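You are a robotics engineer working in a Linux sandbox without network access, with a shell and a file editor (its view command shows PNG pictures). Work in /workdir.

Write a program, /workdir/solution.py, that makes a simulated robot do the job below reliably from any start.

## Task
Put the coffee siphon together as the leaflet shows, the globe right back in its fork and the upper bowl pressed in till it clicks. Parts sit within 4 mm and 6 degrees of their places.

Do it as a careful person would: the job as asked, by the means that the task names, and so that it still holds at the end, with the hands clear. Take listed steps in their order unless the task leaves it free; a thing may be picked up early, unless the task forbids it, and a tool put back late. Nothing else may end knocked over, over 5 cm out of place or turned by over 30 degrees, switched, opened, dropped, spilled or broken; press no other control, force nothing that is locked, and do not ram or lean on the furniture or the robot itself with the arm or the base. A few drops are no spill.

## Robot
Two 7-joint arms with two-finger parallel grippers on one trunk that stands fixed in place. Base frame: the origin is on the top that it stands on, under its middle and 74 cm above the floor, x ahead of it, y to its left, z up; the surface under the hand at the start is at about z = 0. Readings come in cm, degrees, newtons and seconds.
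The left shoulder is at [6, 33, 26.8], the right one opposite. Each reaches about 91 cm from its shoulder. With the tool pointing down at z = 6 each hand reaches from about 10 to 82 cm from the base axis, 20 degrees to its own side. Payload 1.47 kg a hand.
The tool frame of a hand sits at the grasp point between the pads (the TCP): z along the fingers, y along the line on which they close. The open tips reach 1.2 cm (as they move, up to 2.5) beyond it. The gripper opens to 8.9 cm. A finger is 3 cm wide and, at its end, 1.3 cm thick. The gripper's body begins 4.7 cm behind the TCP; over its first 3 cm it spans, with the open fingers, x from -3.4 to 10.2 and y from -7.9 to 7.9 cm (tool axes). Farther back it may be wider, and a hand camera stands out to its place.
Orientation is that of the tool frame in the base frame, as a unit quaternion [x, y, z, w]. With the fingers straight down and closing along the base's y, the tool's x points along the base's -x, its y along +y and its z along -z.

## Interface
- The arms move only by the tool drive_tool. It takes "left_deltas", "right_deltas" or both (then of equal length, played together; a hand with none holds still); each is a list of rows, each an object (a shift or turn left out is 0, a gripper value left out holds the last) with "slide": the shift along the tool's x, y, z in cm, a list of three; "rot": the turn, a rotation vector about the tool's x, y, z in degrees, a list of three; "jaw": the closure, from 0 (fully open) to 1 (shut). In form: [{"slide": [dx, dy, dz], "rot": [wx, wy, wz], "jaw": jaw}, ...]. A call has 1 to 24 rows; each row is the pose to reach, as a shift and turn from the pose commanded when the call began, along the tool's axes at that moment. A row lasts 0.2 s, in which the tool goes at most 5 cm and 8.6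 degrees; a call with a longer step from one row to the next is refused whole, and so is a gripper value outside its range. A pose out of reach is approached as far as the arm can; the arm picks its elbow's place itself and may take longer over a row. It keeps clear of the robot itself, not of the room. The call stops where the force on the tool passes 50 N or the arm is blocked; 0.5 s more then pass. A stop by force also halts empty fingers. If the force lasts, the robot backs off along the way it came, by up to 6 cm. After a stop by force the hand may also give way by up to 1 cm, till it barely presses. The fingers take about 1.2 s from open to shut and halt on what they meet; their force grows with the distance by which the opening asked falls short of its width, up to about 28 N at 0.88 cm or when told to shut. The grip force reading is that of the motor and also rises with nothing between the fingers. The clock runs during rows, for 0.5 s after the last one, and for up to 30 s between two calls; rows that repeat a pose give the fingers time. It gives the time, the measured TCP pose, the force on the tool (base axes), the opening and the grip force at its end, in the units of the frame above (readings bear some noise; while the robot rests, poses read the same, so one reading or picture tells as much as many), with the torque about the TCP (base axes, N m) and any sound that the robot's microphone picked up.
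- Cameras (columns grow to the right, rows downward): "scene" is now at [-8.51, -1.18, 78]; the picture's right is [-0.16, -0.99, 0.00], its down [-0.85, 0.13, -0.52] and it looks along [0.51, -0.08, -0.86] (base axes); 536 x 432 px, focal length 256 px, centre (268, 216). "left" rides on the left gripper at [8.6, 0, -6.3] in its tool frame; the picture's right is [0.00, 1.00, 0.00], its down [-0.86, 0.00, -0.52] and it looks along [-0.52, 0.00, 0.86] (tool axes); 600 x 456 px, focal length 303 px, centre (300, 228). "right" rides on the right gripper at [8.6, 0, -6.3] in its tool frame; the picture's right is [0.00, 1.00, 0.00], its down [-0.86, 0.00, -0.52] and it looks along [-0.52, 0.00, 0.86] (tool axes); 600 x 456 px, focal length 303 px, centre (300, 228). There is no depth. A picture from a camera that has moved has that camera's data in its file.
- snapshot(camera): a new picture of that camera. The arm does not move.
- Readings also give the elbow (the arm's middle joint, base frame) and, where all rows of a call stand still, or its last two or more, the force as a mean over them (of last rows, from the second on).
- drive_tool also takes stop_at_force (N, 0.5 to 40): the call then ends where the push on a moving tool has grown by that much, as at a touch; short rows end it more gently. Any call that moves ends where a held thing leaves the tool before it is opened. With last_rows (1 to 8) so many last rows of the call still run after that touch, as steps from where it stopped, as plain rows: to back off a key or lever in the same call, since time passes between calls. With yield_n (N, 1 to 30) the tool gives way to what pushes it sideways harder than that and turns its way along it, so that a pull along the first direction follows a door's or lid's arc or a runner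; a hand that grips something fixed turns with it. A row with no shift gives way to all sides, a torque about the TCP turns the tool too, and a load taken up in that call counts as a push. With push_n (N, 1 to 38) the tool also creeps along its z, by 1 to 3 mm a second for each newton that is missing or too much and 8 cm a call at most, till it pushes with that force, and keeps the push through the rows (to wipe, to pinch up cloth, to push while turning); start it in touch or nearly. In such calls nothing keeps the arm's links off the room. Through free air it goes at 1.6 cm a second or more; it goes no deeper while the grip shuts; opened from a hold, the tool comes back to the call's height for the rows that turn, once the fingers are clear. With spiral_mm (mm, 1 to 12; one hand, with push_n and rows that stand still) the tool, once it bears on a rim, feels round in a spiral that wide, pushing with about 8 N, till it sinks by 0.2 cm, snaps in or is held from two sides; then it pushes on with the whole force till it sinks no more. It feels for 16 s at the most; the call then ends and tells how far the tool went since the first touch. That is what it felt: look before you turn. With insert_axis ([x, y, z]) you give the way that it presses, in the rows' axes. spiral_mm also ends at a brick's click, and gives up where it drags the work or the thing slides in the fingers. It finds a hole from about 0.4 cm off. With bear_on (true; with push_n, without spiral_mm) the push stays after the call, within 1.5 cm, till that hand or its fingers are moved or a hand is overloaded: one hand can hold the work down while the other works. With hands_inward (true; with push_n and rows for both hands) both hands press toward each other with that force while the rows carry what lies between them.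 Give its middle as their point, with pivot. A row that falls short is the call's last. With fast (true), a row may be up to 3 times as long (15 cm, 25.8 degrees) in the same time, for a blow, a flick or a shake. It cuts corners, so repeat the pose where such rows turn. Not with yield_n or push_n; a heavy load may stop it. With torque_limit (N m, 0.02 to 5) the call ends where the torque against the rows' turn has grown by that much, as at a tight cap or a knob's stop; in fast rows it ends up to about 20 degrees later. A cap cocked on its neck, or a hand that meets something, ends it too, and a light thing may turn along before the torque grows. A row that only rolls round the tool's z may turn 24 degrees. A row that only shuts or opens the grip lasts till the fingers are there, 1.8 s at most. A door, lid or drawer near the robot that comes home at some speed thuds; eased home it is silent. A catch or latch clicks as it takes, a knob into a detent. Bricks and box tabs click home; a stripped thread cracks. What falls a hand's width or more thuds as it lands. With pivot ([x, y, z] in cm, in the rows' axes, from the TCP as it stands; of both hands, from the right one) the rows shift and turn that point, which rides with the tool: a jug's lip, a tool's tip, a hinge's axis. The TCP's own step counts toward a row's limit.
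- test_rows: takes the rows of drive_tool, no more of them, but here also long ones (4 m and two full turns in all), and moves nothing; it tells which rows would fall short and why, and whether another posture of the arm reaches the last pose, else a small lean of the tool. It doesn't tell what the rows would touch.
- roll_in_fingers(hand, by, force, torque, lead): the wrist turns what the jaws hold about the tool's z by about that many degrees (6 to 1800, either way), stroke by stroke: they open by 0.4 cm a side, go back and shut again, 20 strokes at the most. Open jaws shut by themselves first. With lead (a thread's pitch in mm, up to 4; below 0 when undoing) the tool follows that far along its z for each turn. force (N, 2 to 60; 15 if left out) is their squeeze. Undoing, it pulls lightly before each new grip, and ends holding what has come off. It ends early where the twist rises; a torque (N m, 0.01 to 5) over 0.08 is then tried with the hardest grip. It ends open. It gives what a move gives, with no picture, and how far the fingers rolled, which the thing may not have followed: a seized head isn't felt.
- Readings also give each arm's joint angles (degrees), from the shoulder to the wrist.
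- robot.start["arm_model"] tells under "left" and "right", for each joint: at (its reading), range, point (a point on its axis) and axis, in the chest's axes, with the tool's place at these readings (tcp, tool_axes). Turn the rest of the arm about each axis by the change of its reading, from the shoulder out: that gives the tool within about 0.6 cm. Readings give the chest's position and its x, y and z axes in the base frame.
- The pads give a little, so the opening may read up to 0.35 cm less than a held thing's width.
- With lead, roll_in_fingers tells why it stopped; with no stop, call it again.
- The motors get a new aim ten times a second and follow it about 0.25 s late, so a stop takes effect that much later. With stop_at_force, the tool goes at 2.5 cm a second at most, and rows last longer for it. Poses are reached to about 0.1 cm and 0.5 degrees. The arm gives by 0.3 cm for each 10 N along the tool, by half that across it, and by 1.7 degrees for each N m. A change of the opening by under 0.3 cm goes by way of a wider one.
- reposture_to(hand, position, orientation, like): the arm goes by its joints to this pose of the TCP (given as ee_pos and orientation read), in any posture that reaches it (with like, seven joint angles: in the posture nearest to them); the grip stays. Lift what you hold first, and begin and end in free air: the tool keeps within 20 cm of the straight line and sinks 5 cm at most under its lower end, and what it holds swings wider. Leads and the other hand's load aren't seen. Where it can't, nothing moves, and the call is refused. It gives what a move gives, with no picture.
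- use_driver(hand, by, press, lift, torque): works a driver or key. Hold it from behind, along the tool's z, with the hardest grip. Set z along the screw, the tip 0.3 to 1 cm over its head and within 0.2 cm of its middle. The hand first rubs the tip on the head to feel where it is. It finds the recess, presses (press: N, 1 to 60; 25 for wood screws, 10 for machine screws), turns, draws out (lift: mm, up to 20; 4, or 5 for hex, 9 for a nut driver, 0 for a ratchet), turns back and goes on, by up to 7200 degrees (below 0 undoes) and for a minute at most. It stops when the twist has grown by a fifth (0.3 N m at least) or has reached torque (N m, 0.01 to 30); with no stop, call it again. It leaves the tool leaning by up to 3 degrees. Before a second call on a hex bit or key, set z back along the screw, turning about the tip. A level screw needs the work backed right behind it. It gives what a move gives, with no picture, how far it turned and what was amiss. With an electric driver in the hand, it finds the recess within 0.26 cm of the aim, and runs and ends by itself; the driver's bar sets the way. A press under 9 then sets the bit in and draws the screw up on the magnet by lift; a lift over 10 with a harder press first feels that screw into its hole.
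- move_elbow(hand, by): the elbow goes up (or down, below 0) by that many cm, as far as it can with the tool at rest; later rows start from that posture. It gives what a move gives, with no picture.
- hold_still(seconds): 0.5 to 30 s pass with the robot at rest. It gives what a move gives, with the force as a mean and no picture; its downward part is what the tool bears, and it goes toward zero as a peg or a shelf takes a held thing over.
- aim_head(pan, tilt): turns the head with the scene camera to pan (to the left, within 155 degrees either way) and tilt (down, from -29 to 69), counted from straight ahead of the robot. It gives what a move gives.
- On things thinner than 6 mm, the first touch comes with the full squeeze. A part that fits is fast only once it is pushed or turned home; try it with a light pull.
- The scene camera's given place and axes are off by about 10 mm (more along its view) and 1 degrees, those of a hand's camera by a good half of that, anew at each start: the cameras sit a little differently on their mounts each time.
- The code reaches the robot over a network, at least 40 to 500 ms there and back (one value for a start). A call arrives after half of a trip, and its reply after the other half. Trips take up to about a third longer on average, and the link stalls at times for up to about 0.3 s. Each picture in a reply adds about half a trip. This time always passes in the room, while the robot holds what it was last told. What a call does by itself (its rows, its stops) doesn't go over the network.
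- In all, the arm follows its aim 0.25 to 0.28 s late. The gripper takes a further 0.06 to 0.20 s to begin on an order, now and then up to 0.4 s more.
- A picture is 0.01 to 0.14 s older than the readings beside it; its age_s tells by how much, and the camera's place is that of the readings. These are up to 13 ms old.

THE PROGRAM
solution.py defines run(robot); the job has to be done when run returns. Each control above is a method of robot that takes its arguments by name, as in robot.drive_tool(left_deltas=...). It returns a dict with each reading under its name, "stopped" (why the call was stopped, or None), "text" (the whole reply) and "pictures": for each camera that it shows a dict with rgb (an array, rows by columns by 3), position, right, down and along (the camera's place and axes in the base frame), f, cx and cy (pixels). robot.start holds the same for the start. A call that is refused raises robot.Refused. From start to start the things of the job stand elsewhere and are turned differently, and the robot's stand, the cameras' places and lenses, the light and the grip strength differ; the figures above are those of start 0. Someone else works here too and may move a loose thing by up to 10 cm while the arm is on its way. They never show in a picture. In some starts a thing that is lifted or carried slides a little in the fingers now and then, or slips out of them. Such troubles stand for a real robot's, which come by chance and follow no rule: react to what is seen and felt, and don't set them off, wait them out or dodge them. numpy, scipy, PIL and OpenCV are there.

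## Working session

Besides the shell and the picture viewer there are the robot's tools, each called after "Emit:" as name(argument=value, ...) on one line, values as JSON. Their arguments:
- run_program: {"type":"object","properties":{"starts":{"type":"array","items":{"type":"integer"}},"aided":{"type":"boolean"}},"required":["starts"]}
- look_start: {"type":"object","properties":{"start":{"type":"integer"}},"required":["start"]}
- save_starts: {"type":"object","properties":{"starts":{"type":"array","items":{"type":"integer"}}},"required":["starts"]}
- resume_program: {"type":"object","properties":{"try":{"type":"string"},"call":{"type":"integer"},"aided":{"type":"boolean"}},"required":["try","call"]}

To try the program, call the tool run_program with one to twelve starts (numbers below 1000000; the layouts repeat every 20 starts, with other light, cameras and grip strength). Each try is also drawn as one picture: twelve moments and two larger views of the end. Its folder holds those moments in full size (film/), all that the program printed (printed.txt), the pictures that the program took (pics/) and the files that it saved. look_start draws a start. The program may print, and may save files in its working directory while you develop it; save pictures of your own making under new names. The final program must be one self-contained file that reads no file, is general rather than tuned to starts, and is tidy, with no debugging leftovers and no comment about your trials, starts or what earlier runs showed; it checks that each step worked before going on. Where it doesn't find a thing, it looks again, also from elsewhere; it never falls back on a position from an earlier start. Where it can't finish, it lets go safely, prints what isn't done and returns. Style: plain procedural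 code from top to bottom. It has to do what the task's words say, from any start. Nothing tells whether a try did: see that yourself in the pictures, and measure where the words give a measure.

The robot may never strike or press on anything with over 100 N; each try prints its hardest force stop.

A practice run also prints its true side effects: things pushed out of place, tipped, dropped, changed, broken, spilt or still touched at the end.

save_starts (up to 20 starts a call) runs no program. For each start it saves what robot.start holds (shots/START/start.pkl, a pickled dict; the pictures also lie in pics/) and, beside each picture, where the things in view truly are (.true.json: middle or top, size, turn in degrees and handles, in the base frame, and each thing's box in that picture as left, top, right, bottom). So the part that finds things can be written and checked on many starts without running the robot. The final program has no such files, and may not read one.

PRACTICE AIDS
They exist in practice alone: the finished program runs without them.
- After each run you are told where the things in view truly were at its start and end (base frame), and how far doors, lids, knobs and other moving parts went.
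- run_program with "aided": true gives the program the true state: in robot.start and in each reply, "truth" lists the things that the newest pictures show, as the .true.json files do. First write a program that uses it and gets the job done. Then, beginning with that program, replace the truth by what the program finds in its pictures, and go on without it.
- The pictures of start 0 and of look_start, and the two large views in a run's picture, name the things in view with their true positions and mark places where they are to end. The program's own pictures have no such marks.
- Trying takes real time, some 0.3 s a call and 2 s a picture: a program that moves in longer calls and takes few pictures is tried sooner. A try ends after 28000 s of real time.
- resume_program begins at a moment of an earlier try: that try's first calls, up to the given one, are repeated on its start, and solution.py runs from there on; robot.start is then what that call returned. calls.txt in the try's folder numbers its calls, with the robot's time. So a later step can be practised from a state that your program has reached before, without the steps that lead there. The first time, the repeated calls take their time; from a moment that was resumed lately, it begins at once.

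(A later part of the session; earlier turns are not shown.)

```bash
cd /workdir && sed -n 1020,1520p solution.py
```

```text
    """Make sure that the part which is being carried is still between the fingers."""
    if state["held"]:
        hand, name, _ = state["held"]
        if state["reading"][hand + "_grip_force"] < 12 or state["reading"].get("stopped"):
            pause(1.5)
        if opening(hand) < 0.4 or state["reading"][hand + "_grip_force"] < 5:
            state["held"] = None
            del state["things"][name]
            state["doubted"].add(name)
            raise Trouble(f"the {name} is no longer in the fingers")


def snapshot(camera):
    return as_picture(camera, call("snapshot", camera=camera)["pictures"][camera])


def seems_gone(pictures, name):
    """Whether one of the pictures lacks a thing's edges where it should show them, and no other has them."""
    loose, lacking = {name: on_table(name, state["things"][name], 0.3)}, False
    for picture in pictures:
        share, sought = fit([picture], state["things"], loose, (5, 3, 2))[1][name]
        if share > 0.5 and sought > 15:
            return False
        lacking |= share < 0.33 and sought > (40 if picture["camera"] in HANDS else 15)
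    return lacking


def look(camera):
    """A picture, taken at rest. Once the things are known, it also has to show that none has been moved."""
    pause()
    check_hold()
    picture = snapshot(camera)
    watched = set() if "unseen" in state["things"] else set(state["things"]) - state["doubted"] - state["missed"]
    for name in sorted(watched - set(state["done"])):
        if seems_gone([picture], name) and seems_gone([snapshot(camera) for camera in CAMERA_SLACK], name):
            state["doubted"].add(name)
            state["missed"].add(name)
            raise Trouble(f"the {name} is not where it was")
    return picture


def drive(hand, poses, **options):
    """Move the tool through the poses, one row each. Returns why it stopped, or None."""
    for first in range(0, len(poses), 24):
        part = poses[first:first + 24]
        twists = [to_twist(inverse(state["aim"][hand]) @ T) for T in part]
        rows = [{"slide": d[:3].tolist(), "rot": d[3:].tolist()} for d in twists]
        stopped = call("drive_tool", **{hand + "_deltas": rows}, **options)["stopped"]
        if not stopped and (abs(to_twist(inverse(part[-1]) @ tool_pose(hand))) > [2, 2, 2, 5, 5, 5]).any():
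            stopped = OUT_OF_REACH
        state["aim"][hand] = tool_pose(hand) if stopped else part[-1]
        check_hold()
        if stopped:
            return stopped
    return None


def glide(hand, *poses, step=2.0, **options):
    """Move the tool in straight lines from pose to pose. Returns why it stopped, or None."""
    return drive(hand, polyline([state["aim"][hand], *poses], step, 2 * step)[1:], **options)


def home_in(hand, goal, **options):
    """Glide to a pose and take up what the arm lags behind its aim. Returns why it stopped, or None."""
    stopped = glide(hand, goal, **options)
    for _ in range(3):
        miss = inverse(tool_pose(hand)) @ goal
        if stopped or (abs(to_twist(miss)) < [0.04, 0.04, 0.04, 0.25, 0.25, 0.25]).all():
            break
        stopped = glide(hand, state["aim"][hand] @ miss, **options)
    return stopped


def set_opening(hand, width):
    call("drive_tool", **{hand + "_deltas": [{"jaw": float(np.clip(1 - width / OPEN, 0, 1))}]})


def alike(hand, a, b, tolerance=4):
    """Whether two postures have the wrist the same way round, and their elbows this near."""
    elbows = chain(hand, [a, b])[1][:, 3]
    return np.linalg.norm(elbows[0] - elbows[1]) < tolerance and abs(a - b).max() < 60


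def reposture(hand, end, goal):
    """Take the arm to a posture, in halves if the robot refuses the whole way. Tells whether it got there."""
    try:
        stopped = call("reposture_to", hand=hand, position=goal[:3, 3].tolist(), like=end.tolist(),
                       orientation=Rotation.from_matrix(goal[:3, :3]).as_quat().tolist())["stopped"]
    except Trouble:
        middle = (joints(hand) + end) / 2
        return (abs(end - middle).max() > 8 and reposture(hand, middle, chain(hand, middle)[0][0])
                and abs(joints(hand) - end).max() < 1.5 * abs(end - middle).max() and reposture(hand, end, goal))
    state["aim"][hand] = tool_pose(hand) if stopped else goal
    check_hold()
    if stopped:
        raise Trouble(f"the {hand} arm stopped: {stopped}")
    return alike(hand, joints(hand), end)


def postures_along(hand, path):
    """The postures that the arm takes as its tool is led from where it is along a path; None if it can't follow."""
    postures, kept = follow(hand, joints(hand)[None], np.r_[[tool_pose(hand)], path][None])
    return postures[0, 1:] if kept[0] else None


def can_lead(hand, path, planned, things, tolerance):
    """Whether the arm, with its tool led along a path, keeps near the planned postures and about as clear as they."""
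    led = postures_along(hand, path)
    return (led is not None and alike(hand, led[-1], planned[-1], tolerance)
            and (arm_gap(hand, led, things) > np.minimum(arm_gap(hand, planned, things) - 0.7, LEAST_BERTH)).all())


def can_go_on(hand, path, things):
    """Whether the tool is near the start of a path, and the arm can follow that path from there and keep clear."""
    postures = postures_along(hand, path)
    return (np.linalg.norm(to_twist(inverse(tool_pose(hand)) @ path[0]) * [5, 5, 5, 1, 1, 1]) < 22
            and postures is not None and arm_gap(hand, postures, things).min() > 0.5)


def lead(hand, path):
    """Lead the tool through free air along a path. Tells whether it got there."""
    stopped = glide(hand, *path, step=3.5)
    if stopped not in (None, OUT_OF_REACH):
        raise Trouble(f"the {hand} arm stopped: {stopped}")
    return not stopped


def pass_along(hand, route, onward, postures, things, may_lead):
    """Take the arm along a route to the start of an onward path with its postures. Tells whether it got there.

    Where the arm can follow, its tool is led: by its joints it may go to another posture than the one asked for.
    """
    stops = [q for a, b in zip(route, route[1:]) for q in np.linspace(a, b, int(abs(b - a).max() / 60) + 2)[1:]]
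    legs = [np.linspace(a, b, int(abs(b - a).max() / 6) + 2)[1:] for a, b in zip([route[0], *stops], stops)]
    paths = [chain(hand, leg)[0] for leg in legs]
    paths[-1][-1] = onward[0]
    for k, (leg, path) in enumerate(zip(legs, paths)):
        remaining = np.concatenate(paths[k:])
        if may_lead and can_lead(hand, np.r_[remaining, onward], np.concatenate([*legs[k:], postures]), things, 8):
            return lead(hand, remaining)
        led = may_lead and leg is not legs[-1] and can_lead(hand, path, leg, things, 5)
        if not (lead(hand, path) if led else reposture(hand, leg[-1], path[-1])):
            return False
    return True


def travel(options, things):
    """Take an arm to the start of the best that it can reach of (cost, hand, tool path, postures, opening or None).

    Where the robot refuses a route or leaves it, a new one is planned. Returns the option's index, or None.
    """
    order = list(range(len(options)))
    if options and "unseen" not in things:
        look("scene")
    for attempt in range(4):
        k, route = first_route([options[i] for i in order], things)
        if not route:
            break
        chosen = order.pop(k)
        _, hand, path, postures, width = options[chosen]
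        if width is not None:
            set_opening(hand, width)
        if pass_along(hand, route, path, postures, things, may_lead=attempt != 2):
            return chosen
        order = [i for i in order if options[i][1] == hand] + [chosen]
    return None


def go_to_one_of(hand, poses):
    """Take the empty hand to the easiest of the poses. Tells whether there was one."""
    things = surroundings()
    poses = poses[world_gap(moved(poses, carried_balls(hand)), things) > 2.5]
    ranked = rank_postures(hand, poses[:, None], things, joints(hand), 6)[:3] if len(poses) else []
    return travel([(cost, hand, poses[i, None], q, None) for cost, i, q in ranked], things) is not None


def view_poses(target, away, leans, bearings, rolls=range(0, 360, 30)):
    """Tool poses that aim the hand's camera at a point, leaning from straight above toward the bearings."""
    return np.array([shift(*target) @ turn(z=b) @ turn(y=lean) @ shift(z=away) @ turn(z=r - b) @ turn(x=180)
                     for lean in leans for b in bearings for r in rolls]) @ inverse(CAMERA)


def park(hand):
    """Fold an arm away, high and to its own side, with its camera on the table there."""
    side = 1 if hand == "left" else -1
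    for x, y in ((36, 48), (46, 36), (20, 52)):
        poses = view_poses((x, side * y, 0), 58, [20], [side * 130])
        if np.linalg.norm((tool_pose(hand) @ CAMERA - poses[0] @ CAMERA)[:3, 3]) < 2 or go_to_one_of(hand, poses):
            return


def withdraw(hand):
    """Draw a hand, with what it holds, out from among the things and up."""
    tool, balls = tool_pose(hand), carried_balls(hand)
    things = surroundings("unseen", *(state["held"] or ())[1:2])
    if tool[2, 3] > 40 and world_gap(moved(tool[None], balls), things)[0] > 2.5:
        return
    frame = state["things"].get("stand", np.eye(4))
    ways = [-tool[:3, 2]] + [(frame @ turn(z=a))[:3, 0] + 0.04 * UP for a in range(0, 360, 45)]
    rise, choices = shift(z=max(34 - tool[2, 3], 9)), []
    for out in [0 * UP] + [far * way for far in (4, 8, 14) for way in ways]:
        corners = [shift(*out) @ tool, rise @ shift(*out) @ tool]
        path = polyline([tool, *corners], 1.5, 1)[1:]
        postures, kept = follow(hand, joints(hand)[None], path[None, ::3])
        gaps = np.r_[world_gap(moved(path, balls), things), world_gap(arm_balls(*chain(hand, postures[0])), things)]
        to_things, to_robot = (np.sum(np.maximum(0.5 - g, 0) ** 2) for g in (gaps, arm_gap(hand, postures[0], things)))
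        choices.append((to_things + 0.01 * to_robot + 0.02 * np.linalg.norm(out) + 0.5 * (not kept[0]), corners))
    corners = min(choices, key=lambda choice: choice[0])[1]
    glide(hand, corners[0], shift(z=6) @ corners[0], stop_at_force=8)
    glide(hand, shift(z=corners[1][2, 3] - state["aim"][hand][2, 3]) @ state["aim"][hand], step=3)


# ---------------------------------------------------------------- ways to take a part and to put it in

HOST = {"burner": "stand", "globe": "stand", "bowl": "globe", "rod": "bowl", "lid": "bowl"}
SEAT = {"burner": BASE_TOP, "globe": FORK_TOP - COLLAR_LOW, "bowl": GLOBE_TOP - BOWL_SEAT,
        "rod": BOWL_RIM - ROD_SUNK - ROD_TOP, "lid": BOWL_RIM - LID_SEAT}

# The hand's angle from the vertical as it sets the burner under the fork, with its camera underneath or on top.
UNDER_FORK = (49, -73)


def grip(width, height, inset, tilt, cost=0.0, final=True):
    """A hold across a part's axis, whose point at this height lies inset from the fingertips.

    tilt: the hand's angle from the axis, above 0 with its camera underneath.
    final: whether the part can be put in with this hold, and not only be moved on the table.
    """
    pose = shift(z=height) @ turn(y=tilt) @ turn(x=180) @ shift(z=inset - tip_depth(width))
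    return {"width": width, "pose": pose, "cost": cost, "final": final}


GRIPS = {
    "burner": [grip(4.9, 2.5, 0.9, 42, 0.5), grip(4.9, 2.45, 0.85, -66)]
    + [grip(4.9, 1.9, 1.0, t, abs(t) / 30, final=False) for t in (0, -25, 25, -50, 50)]
    + [grip(4.9, 1.7, 1.0, t, 2.5, final=False) for t in (-138, -115, -90, 90, 115, 138)],
    "globe": [grip(4.92, 10.9, 1.0, 0)] + [grip(4.92, 11.2, 0.95, t, 5) for t in (-20, 20)]
    + [grip(4.92, 11.55, 0.9, t, 7) for t in (-85, -60, 60, 85)]
    + [grip(4.92, 10.5, 1.2, t, 6, final=False) for t in (-80, -55, 55, 80)]
    + [grip(7.76, BULB_MIDDLE, 1.1, t, 7, final=False) for t in (-135, -110, -85, -62, 62, 85, 110, 135)],
    "bowl": [grip(5.84, 15.2, 1.5, t, abs(abs(t) - 80) / 40) for t in (-95, -75, -55, 55, 75, 95)]
    + [grip(5.84, 17.3, 1.2, t, 2.5) for t in (-90, -70, 70, 90)]
    + [grip(3.1, 7.5, 0.75, t, 1, final=False) for t in (-105, -90, -70, 70, 90, 105)]
    + [grip(1.16, 6.0, 0.8, t, 2.5, final=False) for t in (-90, 90)]
    + [grip(1.16, 4.5, 0.7, t, 3.5, final=False) for t in (-70, 70)],
    "rod": [grip(1.3, 11.8, 0.9, 0)] + [grip(1.3, 12.0, 0.8, t, 5) for t in (-25, 25)]
    + [grip(1.3, 12.2, 0.5, t, 6) for t in (-92, 92)]
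    + [grip(2.0, height, inset, side * t, 7, final=False) for side in (-1, 1) for height, inset, t in (
        (5.3, 0.9, 93), (4.6, 0.4, 68), (6.0, 0.4, 118), (3.9, -0.2, 48), (6.7, -0.2, 138))],
    "lid": [grip(1.78, 2.5, 0.9, 0)] + [grip(1.78, 2.8, 0.7, t, 5) for t in (-20, 20)]
    + [grip(6.16, 1.9, 0.8, t, 7) for t in (-95, -80, 80, 95)] + [grip(6.16, 0.8, 0.7, 150, 7, final=False)],
}


def seat(name):
    """Where a part belongs, with the x axis of the stand."""
    host = state["things"][HOST[name]]
    z = host[:3, 2]
    y = unit(np.cross(z, state["things"]["stand"][:3, 0]))
    T = host.copy()
    T[:3, :3] = np.array([np.cross(y, z), y, z]).T
    return T @ shift(z=SEAT[name])


def is_due(name):
    """Whether all parts that come before this one are in place."""
    return set(PARTS[:PARTS.index(name)]) <= set(state["done"])


def between(poses, counts):
    """A path through the poses with so many steps from each to the next."""
    out = [poses[0]]
    for a, b, n in zip(poses, poses[1:], counts):
        d = to_twist(inverse(a) @ b)
        out += [a @ from_twist(d * k / n) for k in range(1, n + 1)]
    return np.array(out)


def hold_on(T, tool):
    """The tool's pose on a part, with the part's frame spun about its axis as in the grips."""
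    hold = inverse(T) @ tool
    return turn(z=-np.degrees(np.arctan2(hold[0, 1], -hold[1, 1]))) @ hold


def way_in(name, hold, spin):
    """Four poses of a part on its way to where it is let go. hold is the tool's pose on the part.

    The last one keeps the fingertips over the fork for the globe, and over the bowl's rim for the rod.
    """
    T, spun = seat(name), turn(z=spin)
    if name == "burner":
        tilt = np.degrees(np.arctan2(-hold[0, 2], -hold[2, 2]))
        side, angle = np.sign(tilt), np.clip(UNDER_FORK[int(tilt < 0)] - tilt, -14, 14)
        lean = shift(2.3 * np.sign(angle)) @ turn(y=angle) @ shift(-2.3 * np.sign(angle))
        return np.array([T @ spun @ shift(side * x, 0, z) @ lean for x, z in ((6, 5), (4, 0.9), (0, 0.9), (0, 0))])
    fingertips = apply(hold, finger_balls(GRIPS[name][0]["width"])[:, :3])[:, 2].min()
    if name == "globe":
        T = T @ shift(z=np.clip(COLLAR_LOW + 0.15 - fingertips, 0, 0.4))
        return np.array([T @ shift(x, 0, z) @ spun for x, z in ((8, 4), (7.5, 0.35), (-0.07, 0.35), (-0.07, 0))])
    heights = {"bowl": (13, 11, 2.5, 0), "rod": (15.5, 14, 6, ROD_SUNK + ROD_TOP + 0.35 - fingertips),
               "lid": (6, 3, 1.2, 0)}[name]
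    return np.array([T @ shift(z=z) @ spun for z in heights])


def way_out(name, tool, far):
    """Where the open hand draws back to from a part that it has put in."""
    if name == "burner":
        return shift(*(-far * unit(tool[:3, 2] * [1, 1, 0]) + UP)) @ tool
    return shift(z=0.5) @ tool @ shift(z=-far)


def squeeze_cost(gap):
    return 2.5 * np.maximum(1.2 - gap, 0) ** 2 + 0.2 * np.maximum(3 - gap, 0)


def ways_to_put(name, hold, width, spins=None):
    """Tool paths that put a part in and leave it, as (cost, path, spin)."""
    things, found = surroundings(name), []
    strangers = surroundings(*PARTS[:PARTS.index(name) + 1], "stand")
    balls, load = hand_balls(width + 0.8), thing_balls(name)
    for spin in spins or np.arange(0, 360, 7.5 if name == "burner" else 15):
        poses = way_in(name, hold, spin) @ hold
        for first, far in ((poses[0], 7), (shift(z=2) @ poses[1], 4.5)):
            path = between([first, *poses[1:], way_out(name, poses[-1], far)], (2, 4, 1, 3))
            palm = world_gap(moved(path, PALM), things).min()
            if palm < 0.35 or world_gap(moved(path, balls), things).min() < 0.03:
                continue
            gap = min(palm, world_gap(moved(path[:8] @ inverse(hold), load), strangers).min())
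            if gap > 0.35:
                found.append((squeeze_cost(gap) + (7 - far) / 2, path, spin))
                break
    return found


def ways_to_push():
    """Tool paths on which shut fingertips come up to the globe's collar from before the fork, as (cost, path)."""
    globe, fingers, found = state["things"]["globe"], finger_balls(0), []
    tips = fingers[(fingers[:, 3] == 0) & (fingers[:, 2] > tip_depth(0) - 1.2), :3]
    for bearing, tilt, roll in product(range(-120, 121, 30), (30, 45, 65, 90), range(0, 360, 90)):
        tool = turn(z=bearing) @ turn(y=tilt) @ turn(x=180) @ turn(z=roll)
        points = apply(tool, tips)
        lead = points[points[:, 0] < points[:, 0].min() + 0.15].mean(0)
        for z in (-0.9, -0.4, 0.5):
            touch = globe @ shift(*[COLLAR_RADIUS, 0, GLOBE_TOP + z] - lead) @ tool
            near = shift(*globe[:3, 0]) @ touch
            path = np.array([near @ shift(z=-6), near @ shift(z=-3), near, touch])
            gap = min(world_gap(moved(path, hand_balls(0)), surroundings("globe")).min(),
                      world_gap(moved(path[:3], hand_balls(0)), {"globe": globe}).min())
            if gap > 0.3 and world_gap(moved(touch[None], fingers), {"globe": globe})[0] < 0.3:
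                found.append((squeeze_cost(gap) + squeeze_cost(world_gap(moved(path, PALM), surroundings()).min() - 0.7)
                              + abs(bearing) / 45, path))
                break
    return found


def own_side_first(hand, ways):
    """The ways, with more cost on those in which the wrist crosses over into the other arm's view."""
    side = 1 if hand == "left" else -1
    return [(cost + 2 * max(side * path[7][1, 2], 0), path, spin) for cost, path, spin in ways]


def natural_tilts(name):
    """The tilts at which a part can be set down: its usual one, and those not far from the one that it has now."""
    tilt = angle_between(state["things"][name][:3, 2], UP)
    return [t for t in TILTS[name] if t == TILTS[name][0] or -55 < t - tilt < 18]


def settled(name, T):
    """The pose in which a part that is let go on the table comes to rest."""
    tilt = min(TILTS[name], key=lambda t: abs(t - angle_between(T[:3, 2], UP)))
    return shift(*centre_of(name, T)[:2]) @ turn(z=np.degrees(np.arctan2(T[1, 2], T[0, 2]))) @ resting(name, tilt)


def free_spots(name, tilt, count):
    """Poses at this tilt in which a part stands on free table, the roomiest and nearest first."""
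    pose, near = resting(name, tilt), state["things"][name][:2, 3]
    sides_in = -ConvexHull(state["table"]).equations
    grid = np.mgrid[6:80:3, -54:55:3].reshape(2, -1).T
    grid = grid[(grid @ sides_in[:, :2].T + sides_in[:, 2]).min(1) > 2]
    turned = np.array([turn(z=a) @ pose for a in (range(0, 360, 30) if tilt else [0])])
    poses = np.concatenate([shift(x, y) @ turned for x, y in grid])
    points = apply(poses, thing_balls(name)[::5, :3])
    inside = (points[..., :2] @ sides_in[:, :2].T + sides_in[:, 2]).min((1, 2))
    posts = np.array([MAST[0], column_balls("left")[0], column_balls("right")[0]])
    from_posts = np.linalg.norm(points[:, :, None, :2] - posts[:, :2], axis=-1).min((1, 2)) - 10
    gap = distance(surroundings(name, "unseen"), points.reshape(-1, 3), 9).reshape(len(poses), -1).min(1)
    room = np.min([gap, from_posts, 3 * inside + 4, 0 * gap + 9], 0)
    worth = room - np.linalg.norm(poses[:, :2, 3] - near, axis=1) / 20
    spots = []
    for pose in poses[[i for i in np.argsort(-worth) if room[i] > 1]]:
        if all(np.linalg.norm(pose[:3, 3] - s[:3, 3]) + angle_between(pose[:3, 2], s[:3, 2]) / 10 > 8 for s in spots):
            spots.append(pose)
            if len(spots) == count:
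                break
    return spots


def ways_to_set_down(name, hold, width, spots):
    """Tool paths that set a part down at one of the spots and leave it, as (cost, path, spot)."""
    things, found, balls = surroundings(name, "unseen"), [], hand_balls(width + 1.0)
    for k, spot in enumerate(spots):
        tools = np.array([spot @ turn(z=spin) @ hold for spin in range(0, 360, 15)])
        for tool in tools[(tools[:, 2, 2] < 0.12) & (abs(tools[:, 2, 1]) < 0.3)]:
            path = between([shift(z=9) @ tool, tool, shift(z=1) @ tool @ shift(z=-7)], (3, 2))
            if world_gap(moved(path, balls), things).min() > 0.15:
                found.append((squeeze_cost(world_gap(moved(path, PALM), things).min()) + 0.4 * k + 4 * abs(tool[2, 1]),
                              path, spot))
    return found


def ways_clear(name, T, tool, balls):
    """The shortest ways by which a hand gets a part that it holds clear of the others, as (cost, poses)."""
    things, load, found = surroundings(name), thing_balls(name), []
    in_a_hole = T[2, 2] > 0.8 and distance(things, apply(T, SHAPES[name]["edges"][:, 0])).min() < -0.45
    floor = -3.0 if in_a_hole else np.minimum(distance(things, apply(T, load[:, :3])) - 0.15, 0.4)
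    ahead = T[:3, 2] if T[2, 2] < 0.9 else state["things"]["stand"][:3, 0]
    height = 14 if name in ("bowl", "rod") and T[2, 3] > 7.5 else 8
    for far in (0, 2, 4, 6, 8, 11, 14):
        for a in np.arctan2(ahead[1], ahead[0]) + np.arange(8 if far else 1) * np.pi / 4:
            x, y = far * np.cos(a), far * np.sin(a)
            moves = between([np.eye(4), shift(z=0.5), shift(x, y, 0.5), shift(x, y, height)], (1, 6, 6))
            gaps = distance(things, apply(moves @ T, load[:, :3]).reshape(-1, 3)).reshape(len(moves), -1)
            if (gaps >= floor).all() and world_gap(moved(moves @ tool, balls), things).min() > 0.15:
                found.append((0.3 * far + squeeze_cost(gaps[8:].min()) / 3 * bool(far), moves[[1, 7, 13]] @ tool))
        if found:
            break
    return found


def ways_to_take(name, T, hold):
    """Tool paths that take a thing and lift it, as (cost, path, opening on the way there)."""
    things, found = surroundings(name), []
    shut = hand_balls(hold["width"])
    level = np.degrees(np.arctan2(T[2, 1], T[2, 0]))
    tools = np.array([T @ turn(z=level + spin) @ hold["pose"] for spin in range(0, 360, 15)])
    tools[:, 2, 3] += np.clip(0.21 - world_gap(moved(tools, shut), {}), 0, 0.35)
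    tools = tools[tools[:, 2, 2] < (0.1 if T[2, 3] > 10 else -0.2)]
    for tool in tools[world_gap(moved(tools, shut), things) > 0.2] if len(tools) else []:
        best = None
        for extra, before in [(e, b) for e in (2.6, 1.2) for b in (tool @ shift(z=-7), shift(z=7) @ tool)]:
            width = min(hold["width"] + extra, OPEN)
            balls = moved(between([before, tool], [5]), hand_balls(width))
            gap = world_gap(balls, things).min()
            cost = squeeze_cost(gap) + (2.6 - extra) * 0.7
            if gap > 0.2 and (not best or cost < best[0] - 0.05) and world_gap(balls[:-1], {name: T}).min() > 0.2:
                best = cost, before, width
        roll = abs(np.degrees(np.arcsin(tool[2, 1])))
        for cost, poses in ways_clear(name, T, tool, shut) if best else []:
            found.append((best[0] + cost + roll / 15 + hold["cost"],
                          between([best[1], tool, *poses], (2, 1, 3, 2)), best[2]))
    return found


def best_postures(hand, ways, things, tries=8):
    """The ways that the arm can follow, as (cost, way, postures), the best first."""
    if not ways:
        return []
    ranked = rank_postures(hand, np.array([way[1] for way in ways]), things, joints(hand), tries)
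    return sorted([(cost + ways[i][0], ways[i], q) for cost, i, q in ranked], key=lambda entry: entry[0])


def plans_to_take(name, T, spots=None):
    """Ways to take a part so that the same hand can put it in, or set it down at one of the spots.

    Each is (cost, hand, hold, way, postures), and the best comes first.
    """
    plans = []
    for hold in sorted(GRIPS[name], key=lambda hold: hold["cost"]):
        if (spots is None and not hold["final"]) or (plans and plans[0][0] < hold["cost"] + 2):
            continue
        takes = ways_to_take(name, T, hold)
        if not takes:
            continue
        if spots is None:
            onward = ways_to_put(name, hold["pose"], hold["width"])
        else:
            onward = ways_to_set_down(name, hold["pose"], hold["width"], spots)
        for hand in HANDS:
            ends = best_postures(hand, onward, surroundings(name))
            if ends:
                spare = ends[min(3, len(ends) - 1)][0] + 2 / len(ends)
                spare += state["failed"].count((name, hand, hold["width"]))
                plans += [(cost + spare, hand, hold, way, q)
                          for cost, way, q in best_postures(hand, takes, surroundings())[:3]]
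        plans.sort(key=lambda plan: plan[0])
    return plans


# ---------------------------------------------------------------- looking

# For the left hand, and mirrored for the right: the point aimed at, the camera's lean, bearing and roll.
OVERVIEWS = (((50, 0), 15, 135, 90), ((42, 20), 12, 60, 180), ((22, 0), 20, 45, 260))
SEARCH_ORDER = ("burner", "lid", "globe", "bowl", "rod")
CLOSE_REACHES = (8, 6, 4, 3, 2, 2)

# The space that is kept clear of while things are being looked for; this pose lowers it to the height of a part.
ONLY_PARTS_UNSEEN = shift(z=-15)

# How far aside a part may seem to sit. The globe can be pushed back; the others are centred by their seats.
ASIDE = {"burner": 0.45, "globe": 1.0, "bowl": 0.55, "rod": 0.5, "lid": 0.45}
```

```bash
cd /workdir && sed -n 1520,2042p solution.py
```

```text
def look_round(hand, marks, count, seen_from, distances=(24, 32, 42), leans=(45, 60, 72)):
    """Pictures by one hand's camera from different sides, on which the marks show.

    seen_from: the directions of earlier pictures, to which those of the new ones are added.
    """
    point, pictures = marks.mean(0), []
    balls = np.r_[MAST, arm_balls(*chain(other(hand), joints(other(hand))))[0], column_balls("left"),
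                  column_balls("right"), moved(tool_pose(other(hand)), PALM[PALM[:, 3] > 0])]
    poses = np.concatenate([view_poses(point, d, leans, range(0, 360, 20), range(0, 360, 45)) for d in distances])
    poses = poses.reshape(-1, 8, 4, 4)
    ways = (poses[:, 0] @ CAMERA)[:, :3, 3] - point
    shown = in_sight(np.repeat(point + ways, len(marks), 0), np.tile(marks, (len(ways), 1)),
                     surroundings("unseen"), balls, 3.3).reshape(len(ways), -1).mean(1)
    for _ in range(count):
        sameness = np.max([0 * shown] + [(unit(ways[:, :2]) @ unit(way[:2])) ** 2 for way in seen_from[-2:]], 0)
        order = np.argsort(0.4 * sameness + np.linalg.norm(ways, axis=1) / 100 - shown)
        if not any(go_to_one_of(hand, poses[group].reshape(-1, 4, 4))
                   for group in np.split(order, [6, 12, 20, 30, 42, 58, 80, 110])):
            break
        pictures.append(look(hand))
        seen_from.append(pictures[-1]["pose"][:3, 3] - point)
        apart = np.linalg.norm(ways - seen_from[-1], axis=1) > 10
        poses, ways, shown = poses[apart], ways[apart], shown[apart]
    return pictures


def axis_marks(T, low, high):
    return apply(T, np.linspace(low, high, 5)[:, None] * UP)


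def look_closely(marks, count, distances=(24, 32, 42)):
    """Pictures of the marks from different sides, by the nearer hand and, if need be, by the other one."""
    pictures, seen_from = [], []
    for hand in sorted(free_hands(), key=lambda hand: np.linalg.norm(column_balls(hand)[0, :2] - marks[0, :2])):
        if len(pictures) < count:
            pictures += look_round(hand, marks, count - len(pictures), seen_from, distances)
            park(hand)
    return pictures


def seat_marks(name):
    return axis_marks(seat(name), 0, SHAPES[name]["box"][1][2])


def creep():
    """How far the globe hangs out from the back of its fork."""
    return (inverse(state["things"]["stand"]) @ state["things"]["globe"])[0, 3]


def follow_globe(pictures):
    """Measure where the globe hangs in its fork, and let the parts that are in place go along."""
    loose = {"stand": (state["things"]["stand"], np.array([0.3, 0.3, 0.1, FIRM, FIRM, 1])),
             "globe": (state["things"]["globe"], np.array([0.4, 0.4, 0.1, FIRM, FIRM, FIRM]))}
    things, support = fit(pictures, surroundings("unseen"), loose, CLOSE_REACHES)
    if all(share > ENOUGH[name] and sought > 50 for name, (share, sought) in support.items()):
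        state["things"]["stand"] = things["stand"]
        aside = shift(*(inverse(things["stand"]) @ things["globe"])[:2, 3])
        for name in sorted(state["done"], key=PARTS.index):
            state["things"][name] = seat(name) @ aside if name == "globe" else seat(name)


def in_place(pictures, name):
    """Measure a part that has been put in. Tells whether it sits in its place; None if it doesn't show."""
    place = seat(name)
    things, support = fit(pictures, {**surroundings("unseen"), name: place}, {name: adrift(name, place, 0.5, 4)},
                          CLOSE_REACHES)
    share, sought = support[name]
    if sought < 20:
        return None
    off = centre_of(name, things[name]) - centre_of(name, place)
    good = bool(share > 0.75 * ENOUGH[name] and np.hypot(*off[:2]) < ASIDE[name] and abs(off[2]) < 0.38
                and angle_between(things[name][:3, 2], UP) < 5)
    if good:
        state["things"][name] = shift(*off[:2] * (name == "globe")) @ place
    return good


def check_done(pictures):
    """A part no longer counts as done where the pictures, and then a closer look, show it out of its place."""
    for name in sorted(state["done"], key=PARTS.index):
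        if in_place(pictures, name) is False and in_place(look_closely(seat_marks(name), 3), name) is False:
            print(f"The {name} is out of its place.")
            state["done"].remove(name)
            state["doubted"].add(name)


def overview(swing):
    """Pictures of the whole table from the head and from both hands, whose bearings are swung by so much."""
    call("aim_head", pan=0, tilt=62)
    pictures = [look(camera) for camera in CAMERA_SLACK]
    for hand in free_hands():
        side = 1 if hand == "left" else -1
        for (x, y), lean, bearing, roll in OVERVIEWS:
            rolls = [90 + side * (roll + d) for d in (-20, 0, 20)]
            if go_to_one_of(hand, view_poses((x, side * y, 0), 54 + 12 * ("bowl" in state["done"]),
                                             [lean + abs(swing) / 6], [side * (bearing + swing)], rolls)):
                pictures.append(look(hand))
        if state["done"] and "stand" in state["things"]:
            pictures += look_round(hand, axis_marks(state["things"]["stand"], 4, 8 * len(state["done"])), 1,
                                   [p["pose"][:3, 3] - state["things"]["stand"][:3, 3] for p in pictures[-4:-3]],
                                   distances=(42, 50), leans=(40, 50))
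        park(hand)
    return pictures


def examine(pictures, name, last):
    """Look closely where a part seems to be, or was last, and find it there whichever way round it is."""
    places, visited = [state["things"][name]] if name in state["things"] else [], []
    places += [T for _, T in guesses(pictures, name, 12) if not clashes(name, T)][:3] + last
    for T in places:
        middle = centre_of(name, T)
        if any(np.linalg.norm(middle - earlier) < 5 for earlier in visited):
            continue
        visited.append(middle)
        close = look_closely(middle[None], 3)
        if len(close) > 1:
            recognise(close, name, [T] + any_way_round(close, name, middle), close=True)
        if name in state["things"]:
            if (is_due(name) and np.linalg.norm((state["things"][name] - seat(name))[:3, 3]) < 1
                    and (name != "bowl" or clicked()) and in_place(close, name)):
                state["done"].append(name)
            return


def find_parts(pictures, thoroughly):
    """Find the parts that are neither in place nor in hand; those in doubt also from close by."""
    loose = [name for name in SEARCH_ORDER if name not in state["done"] and name not in (state["held"] or ())[1:2]]
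    last = {name: [state["things"][name]] if name in state["things"] else [] for name in loose}
    for name in loose:
        if last[name] and (name in state["doubted"] or not recognise(pictures, name, last[name])):
            state["things"].pop(name, None)
            state["doubted"].add(name)
    for name in loose:
        if name not in state["things"]:
            find(pictures, name, last[name] + ([seat(name)] if name in state["doubted"] and is_due(name) else []))
    for name in loose:
        if name in state["doubted"] or (thoroughly and name not in state["things"]):
            examine(pictures, name, last[name])
        if name in state["things"]:
            state["doubted"].discard(name)


def survey():
    """Find every thing anew, and learn the cameras' errors the first time. What is hidden stays where it was."""
    cameras, pictures, troubles = () if state["table"] else tuple(CAMERA_SLACK), [], len(state["troubles"])
    state["doubted"] -= set(FIXTURES)
    before = surroundings("unseen", *state["doubted"])
    for swing in (0, 60):
        state["things"]["unseen"] = np.eye(4)
        pictures += overview(swing + troubles * 25 % 50 - 10 * bool(troubles))
        for name in FIXTURES:
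            if not (name in state["things"] and recognise(pictures, name, [state["things"][name]])):
                find(pictures, name, [], cameras if name != "leaflet" else ())
        if "stand" not in state["things"]:
            continue
        if "leaflet" in state["things"]:
            state["things"]["unseen"] = ONLY_PARTS_UNSEEN
        for name in sorted(state["done"], key=PARTS.index):
            state["things"][name] = seat(name)
        check_done(pictures)
        find_parts(pictures, thoroughly=swing > 0)
        if set(state["things"]) >= {*FIXTURES, *PARTS}:
            break
    state["things"] = {**before, **surroundings("unseen")}
    if "stand" not in state["things"]:
        raise Trouble("the stand is nowhere to be seen")
    if cameras:
        loose = {name: on_table(name, T) for name, T in surroundings("leaflet").items()}
        state["things"] = fit(pictures, state["things"], loose, (5, 4, 3, 2, 2), cameras)[0]
        feet = [apply(T, thing_balls(name)[:, :3]) for name, T in state["things"].items()]
        feet = np.concatenate(feet + [column_balls(hand)[:, :3] for hand in HANDS] + [[[0, 0, 0]]])
        state["table"] = feet[feet[:, 2] < 1, :2].tolist()


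# ---------------------------------------------------------------- the steps

AWKWARD = 11
MOST_TROUBLES, MOST_ALIKE = 16, 5
FIRM_PRESS, MOST_PRESS = 5, 18
CREPT = 0.16

# How much lower the rod goes from where the fingers are just over the bowl's rim: only their pads fit in.
PADS_IN_BOWL = 1.1

# How high over its place a part may come to bear and still be let go; the bowl is pressed on from there.
BEARS_AT = {"burner": 0.33, "globe": 0.5, "bowl": 1.65, "rod": 0.33, "lid": 0.33}

# How far a part may sit off its known pose along and about the tool's axes; and its likely slides along x and z.
PLAY = np.array([0.4, 0.12, 0.4, 0.3, 3, 0.3])
SLIDES = ((0, 0), (0, 1), (1, 0.5), (-1, 0.5), (0, 1.8))

# The heights between which a part has to show as it is put in: on the part, and over its seat.
JOINT = {"burner": (0, 4), "globe": (6, 11), "bowl": (-2, 12), "rod": (-3, 10), "lid": (-3, 3)}
SOCKET = {"burner": (0, 4), "globe": (6, 11), "bowl": (-2, 9), "rod": (4, 13), "lid": (-3, 0)}


def confirm(picture, name):
    """Bring the poses of a part and of those round it up to date from a close picture."""
    near = [n for n in PARTS if n in state["things"] and n not in state["done"]
            and np.linalg.norm(centre_of(n, state["things"][n]) - centre_of(name, state["things"][name])) < 18]
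    loose = {n: on_table(n, state["things"][n], 0.6) for n in near}
    things, support = fit([picture], state["things"], loose, CLOSE_REACHES)
    for n, (share, sought) in support.items():
        if share < (0.8 * ENOUGH[n] if n == name else 0.2) and sought > (15 if n == name else 80):
            state["doubted"].add(n)
            raise Trouble(f"the {n} is not where it was")
        if share > ENOUGH[n] and sought > (15 if n == name else 60):
            state["things"][n] = things[n]


def take(name, plans):
    """Take a part by the first of the plans to whose start there is a free route, and lift it."""
    k = travel([(cost, hand, way[1], q, way[2]) for cost, hand, _, way, q in plans], surroundings())
    if k is None:
        raise Trouble(f"there is no way to take the {name}")
    _, hand, hold, (_, path, width), _ = plans[k]
    state["doubted"].add(name)
    state["grasp"] = name, hand, hold["width"]
    state["failed"].append(state["grasp"])
    on_part = inverse(state["things"][name]) @ path
    for k in (1, 2):
        confirm(look(hand), name)
        path = state["things"][name] @ on_part
        if world_gap(moved(path[:3], hand_balls(width)), surroundings(name)).min() < 0.05:
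            raise Trouble(f"there is no room for the fingers at the {name}")
        if glide(hand, path[k], stop_at_force=6) and np.linalg.norm((tool_pose(hand) - path[2])[:3, 3]) > 0.25:
            raise Trouble(f"the hand met something on its way to the {name}")
    set_opening(hand, 0)
    if abs(opening(hand) - hold["width"]) > 0.45:
        set_opening(hand, width)
        raise Trouble(f"the fingers did not close on the {name} as they should")
    state["taken from"], state["tries"] = state["things"][name], 0
    state["held"] = hand, name, hold_on(state["things"][name], tool_pose(hand))
    if glide(hand, *path[3:], stop_at_force=10):
        glide(hand, path[2], stop_at_force=4)
        let_go(path[0])
        raise Trouble(f"the {name} did not come clear")
    state["failed"].pop()


def let_go(away):
    """Open the fingers a little and draw the hand back to a pose."""
    (hand, name, _), state["held"] = state["held"], None
    state["doubted"].add(name)
    set_opening(hand, opening(hand) + 0.9)
    if glide(hand, away, stop_at_force=5):
        raise Trouble("the hand met something as it drew back")


def bring(ways):
    """Carry the held part to the start of the best of the ways. Returns that way and its postures."""
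    hand, name, _ = state["held"]
    for _ in range(2):
        ranked = best_postures(hand, ways, surroundings(name))
        k = travel([(cost, hand, way[1], q, None) for cost, way, q in ranked], surroundings(name))
        if k is not None:
            _, way, planned = ranked[k]
            led = postures_along(hand, way[1])
            return way, planned if led is None else led
        withdraw(hand)
    raise Trouble(f"there is no way to carry the {name} on")


def set_down(spots):
    """Set the held part down at one of the spots and leave it."""
    hand, name, hold = state["held"]
    (_, path, _), _ = bring(ways_to_set_down(name, hold, opening(hand), spots))
    if not glide(hand, shift(z=1) @ path[3], stop_at_force=4):
        glide(hand, shift(z=-1.5) @ path[3], step=0.25, stop_at_force=3)
    let_go(tool_pose(hand) @ inverse(path[3]) @ path[-1])
    park(hand)


def effort(name, mover, T):
    """The cost of putting a part in, were the mover at this pose, or gone."""
    things = state["things"]
    state["things"] = surroundings(mover) if T is None else {**things, mover: T}
    plans = plans_to_take(name, state["things"][name])
    state["things"] = things
    return plans[0][0] if plans else np.inf


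def move_aside(mover, name, limit):
    """Move a part to a free spot where it is handy, if the named part can then be put in for less than the limit."""
    T, rated, spots = state["things"][mover], [], []
    if mover != name and effort(name, mover, None) >= limit:
        return False
    for k, spot in enumerate([spot for tilt in natural_tilts(mover) for spot in free_spots(mover, tilt, 6)]):
        there = settled(mover, spot)
        cost = effort(mover, mover, there)
        if cost < limit if mover == name else cost < AWKWARD and effort(name, mover, there) < limit:
            rated.append((cost + 0.4 * k, spot))
    for _, spot in sorted(rated, key=lambda entry: entry[0]):
        spots.append(spot)
        plans = plans_to_take(mover, T, spots)
        if plans:
            take(mover, plans)
            set_down(spots)
            state["things"][mover] = settled(mover, state["things"][mover])
            return True
    return False


def as_held(pictures):
    """The pose of the held part that the pictures show best, however it may have slid or turned in the fingers."""
    hand, name, hold = state["held"]
    tool, best, least = tool_pose(hand), state["things"][name], ENOUGH[name]
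    for angle, (x, z) in product(sorted(range(-96, 97, 12), key=abs), SLIDES):
        start = tool @ shift(x, 0, z) @ turn(y=angle) @ inverse(hold)
        if world_gap(moved(tool[None], PALM), {name: start})[0] < -0.5:
            continue
        things, support = fit(pictures, {**state["things"], name: start}, {name: (tool, PLAY * [4, 1, 4, 1, 4, 1])},
                              (16, 12, 8, 6, 4, 3, 2))
        share, sought = support[name]
        if share > least and sought > 25:
            best, least = things[name], share + 0.03
            if share > ENOUGH[name] + 0.18:
                break
    return best


def measure(pictures, first):
    """Measure how the held part sits in the fingers, and where its host is. Tells whether it showed."""
    hand, name, _ = state["held"]
    host, T = HOST[name], state["things"][HOST[name]]
    sway = {"stand": (0.3, 0.3, 0.1, FIRM, FIRM, 1), "globe": (0.3, 0.3, 0.15, FIRM, FIRM, FIRM),
            "bowl": (0.2, 0.2, 0.15, 1, 1, FIRM)}[host]
    loose = {name: (tool_pose(hand), PLAY * (1 if first else 0.3)),
             host: (T @ shift(z=BOWL_SEAT * (host == "bowl")), np.array(sway) * (1 if first else 0.4))}
    start = as_held(pictures) if first else state["things"][name]
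    things, support = fit(pictures, {**state["things"], name: start}, loose, CLOSE_REACHES)
    if first and support[host][0] < 0.85 * ENOUGH[host]:
        raise Trouble(f"the {host} is not where it was")
    if support[name][0] < ENOUGH[name] * (1 if first else 0.9) and (first or support[name][1] > 30):
        return False
    state["held"] = hand, name, hold_on(things[name], tool_pose(hand))
    state["things"].update(things)
    return True


def press_home(hand):
    """Press the held bowl down in small steps till it has clicked and sits firm, and ease off.

    The hand gives way sideways, so that the taper of the bowl's seal can find the middle of the collar.
    """
    for _ in range(20):
        *sideways, push = state["reading"][hand + "_force"]
        step = shift(*0.015 * (sideways - np.clip(sideways, -1.5, 1.5)), -0.12)
        if push > (FIRM_PRESS if clicked() else MOST_PRESS) or glide(hand, step @ state["aim"][hand]):
            break
    glide(hand, shift(z=tool_pose(hand)[2, 3] - state["aim"][hand][2, 3]) @ state["aim"][hand], step=0.3)
    return clicked()


def insert(spin):
    """Guide the held part from before its host to its place. Tells whether it got there."""
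    hand, name, hold = state["held"]
    poses, state["sounds"] = way_in(name, hold, spin), []
    home_in(hand, poses[1] @ hold, stop_at_force=4)
    glide(hand, state["aim"][hand] @ inverse(tool_pose(hand)) @ poses[2] @ hold, step=0.6, stop_at_force=3)
    if np.linalg.norm((state["things"][name] - poses[2])[:3, 3]) > 0.35:
        return False
    if not measure([look(hand), look(other(hand))], first=False):
        return False
    hold = state["held"][2]
    poses = way_in(name, hold, spin)
    home_in(hand, poses[2] @ hold, stop_at_force=3)
    beyond = shift(z=-PADS_IN_BOWL if name == "rod" else -0.4)
    glide(hand, beyond @ state["aim"][hand] @ inverse(tool_pose(hand)) @ poses[3] @ hold, step=0.2, stop_at_force=3)
    miss = (state["things"][name] - poses[3])[:3, 3]
    return np.linalg.norm(miss[:2]) < 0.45 and miss[2] < BEARS_AT[name] and (name != "bowl" or press_home(hand))


def put_in(name):
    """Put the held part in its place, watched by the other hand, and check it after letting go."""
    hand, seen_from = state["held"][0], []
    state["tries"] += 1
    for _ in range(4):
        (_, _, spin), postures = bring(own_side_first(hand, ways_to_put(name, state["held"][2], opening(hand))))
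        state["booked"] = {hand: postures[[2, 4, 7, 10]]}
        marks = np.r_[axis_marks(state["things"][name], *JOINT[name]), axis_marks(seat(name), *SOCKET[name])]
        pictures = [look(hand)] + look_round(other(hand), marks, 2, seen_from)
        state["booked"] = {}
        ways = ways_to_put(name, state["held"][2], opening(hand), [spin]) if measure(pictures, first=True) else []
        if ways and can_go_on(hand, ways[0][1], surroundings(name)):
            path = ways[0][1]
            glide(hand, path[0], stop_at_force=4)
            if insert(spin):
                break
            back = shift(*(tool_pose(hand) - path[7])[:2, 3] * (name in PARTS[2:])) @ path
            glide(hand, shift(z=max(back[6, 2, 3] - tool_pose(hand)[2, 3], 0)) @ tool_pose(hand), back[2], back[0],
                  stop_at_force=10)
        park(other(hand))
    else:
        raise Trouble(f"the {name} does not go in")
    let_go(tool_pose(hand) @ inverse(path[7]) @ path[-1])
    pictures = [look(hand), look(other(hand))]
    if "globe" in state["done"]:
        follow_globe(pictures)
    if not in_place(pictures, name):
        pictures += look_round(other(hand), seat_marks(name), 2, seen_from)
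        if not in_place(pictures, name):
            raise Trouble(f"the {name} does not sit in its place")
    state["done"].append(name)
    state["doubted"].discard(name)
    park(other(hand))
    park(hand)


def push_back():
    """Where the globe has crept forward in its fork, push it right back with shut fingertips."""
    for _ in range(2):
        if "globe" not in state["done"] or creep() < CREPT:
            return
        ways = ways_to_push()
        plans = sorted(((cost, hand, way[1], q) for hand in HANDS
                        for cost, way, q in best_postures(hand, ways, surroundings(), 4)[:4]), key=lambda plan: plan[0])
        k = travel([(cost, hand, path, q, 0) for cost, hand, path, q in plans], surroundings())
        if k is None:
            return
        _, hand, path, _ = plans[k]
        if not glide(hand, path[2], stop_at_force=3):
            glide(hand, shift(*-(creep() + 0.4) * seat("globe")[:3, 0]) @ path[3], step=0.1, stop_at_force=2)
        glide(hand, path[2], path[0], stop_at_force=8)
        park(hand)
        follow_globe(look_closely(axis_marks(seat("globe"), 7, 11), 2))


def install(name):
    """Get a part from where it is to its place; if need be, it or a neighbour is moved aside first."""
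    if name not in state["things"]:
        raise Trouble(f"the {name} is nowhere to be seen")
    plans = plans_to_take(name, state["things"][name])
    if not plans or plans[0][0] > AWKWARD:
        places = np.array([state["things"][name][:3, 3], seat(name)[:3, 3]])
        later = sorted((n for n in PARTS[PARTS.index(name) + 1:] if n in state["things"]),
                       key=lambda n: distance({n: state["things"][n]}, places, 99).min())
        if any(move_aside(mover, name, plans[0][0] - 3 if plans else np.inf) for mover in (name, *later)):
            plans = plans_to_take(name, state["things"][name])
    take(name, plans)
    put_in(name)


def clear_hands():
    """Take the hands out of the way; one that holds a part only rises."""
    state["booked"] = {}
    for hand in HANDS:
        withdraw(hand)
    state["things"]["unseen"] = np.eye(4)
    for hand in free_hands():
        park(hand)


def lay_aside():
    """Set the held part down wherever there is room: as it rests by itself if that can be done."""
    _, name, hold = state["held"]
    state["things"].pop("unseen", None)
    hanging = angle_between(hold[:3, 2], -UP)
    set_down([state["taken from"]] * (name == "rod")
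             + [spot for tilt in natural_tilts(name) + [hanging / 4, hanging] for spot in free_spots(name, tilt, 7)])


def take_stock():
    """Find out how things stand. A part in hand is kept if it is due and has been tried only once."""
    clear_hands()
    survey()
    if state["held"] and not (is_due(state["held"][1]) and state["tries"] == 1):
        state["failed"] += [state["grasp"]] * state["tries"]
        lay_aside()
        survey()


def give_up():
    """Leave everything at rest, with the hands empty."""
    for _ in range(3):
        try:
            clear_hands()
            if state["held"]:
                lay_aside()
            return
        except Trouble as trouble:
            print(f"Trouble: {trouble}.")


def assemble():
    """Put in every part that is not in place yet, and make sure at the end that all of them still are."""
    if state["held"]:
        put_in(state["held"][1])
    push_back()
    for name in PARTS:
        if name not in state["done"]:
            install(name)
            push_back()
    check_done(look_closely(axis_marks(state["things"]["stand"], 3, 30), 2, (42, 50)))
    if len(state["done"]) < len(PARTS):
        raise Trouble("a part has left its place")


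def run(robot):
    start, troubles = robot.start, []
    state.update(robot=robot, reading=start, errors={camera: np.zeros(6) for camera in CAMERA_SLACK},
                 arms={hand: arm_model(start["arm_model"][hand], np.array(start["chest position"])) for hand in HANDS},
                 things={}, table=[], done=[], doubted=set(), missed=set(), held=None, booked={}, sounds=[], plans=0,
                 failed=[], troubles=troubles)
    state["aim"] = {hand: tool_pose(hand) for hand in HANDS}
    while len(troubles) < MOST_TROUBLES and not any(troubles.count(t) >= MOST_ALIKE for t in troubles):
        try:
            take_stock()
            assemble()
            break
        except Trouble as trouble:
            print(f"Trouble: {trouble}.")
            troubles.append(str(trouble))
    else:
        give_up()
    if len(state["done"]) < len(PARTS):
        print("Not in place: " + ", ".join(name for name in PARTS if name not in state["done"]) + ".")
    elif creep() > 2 * CREPT:
        print("The globe is not right back in its fork.")
    else:
        print("The siphon is put together.")
```

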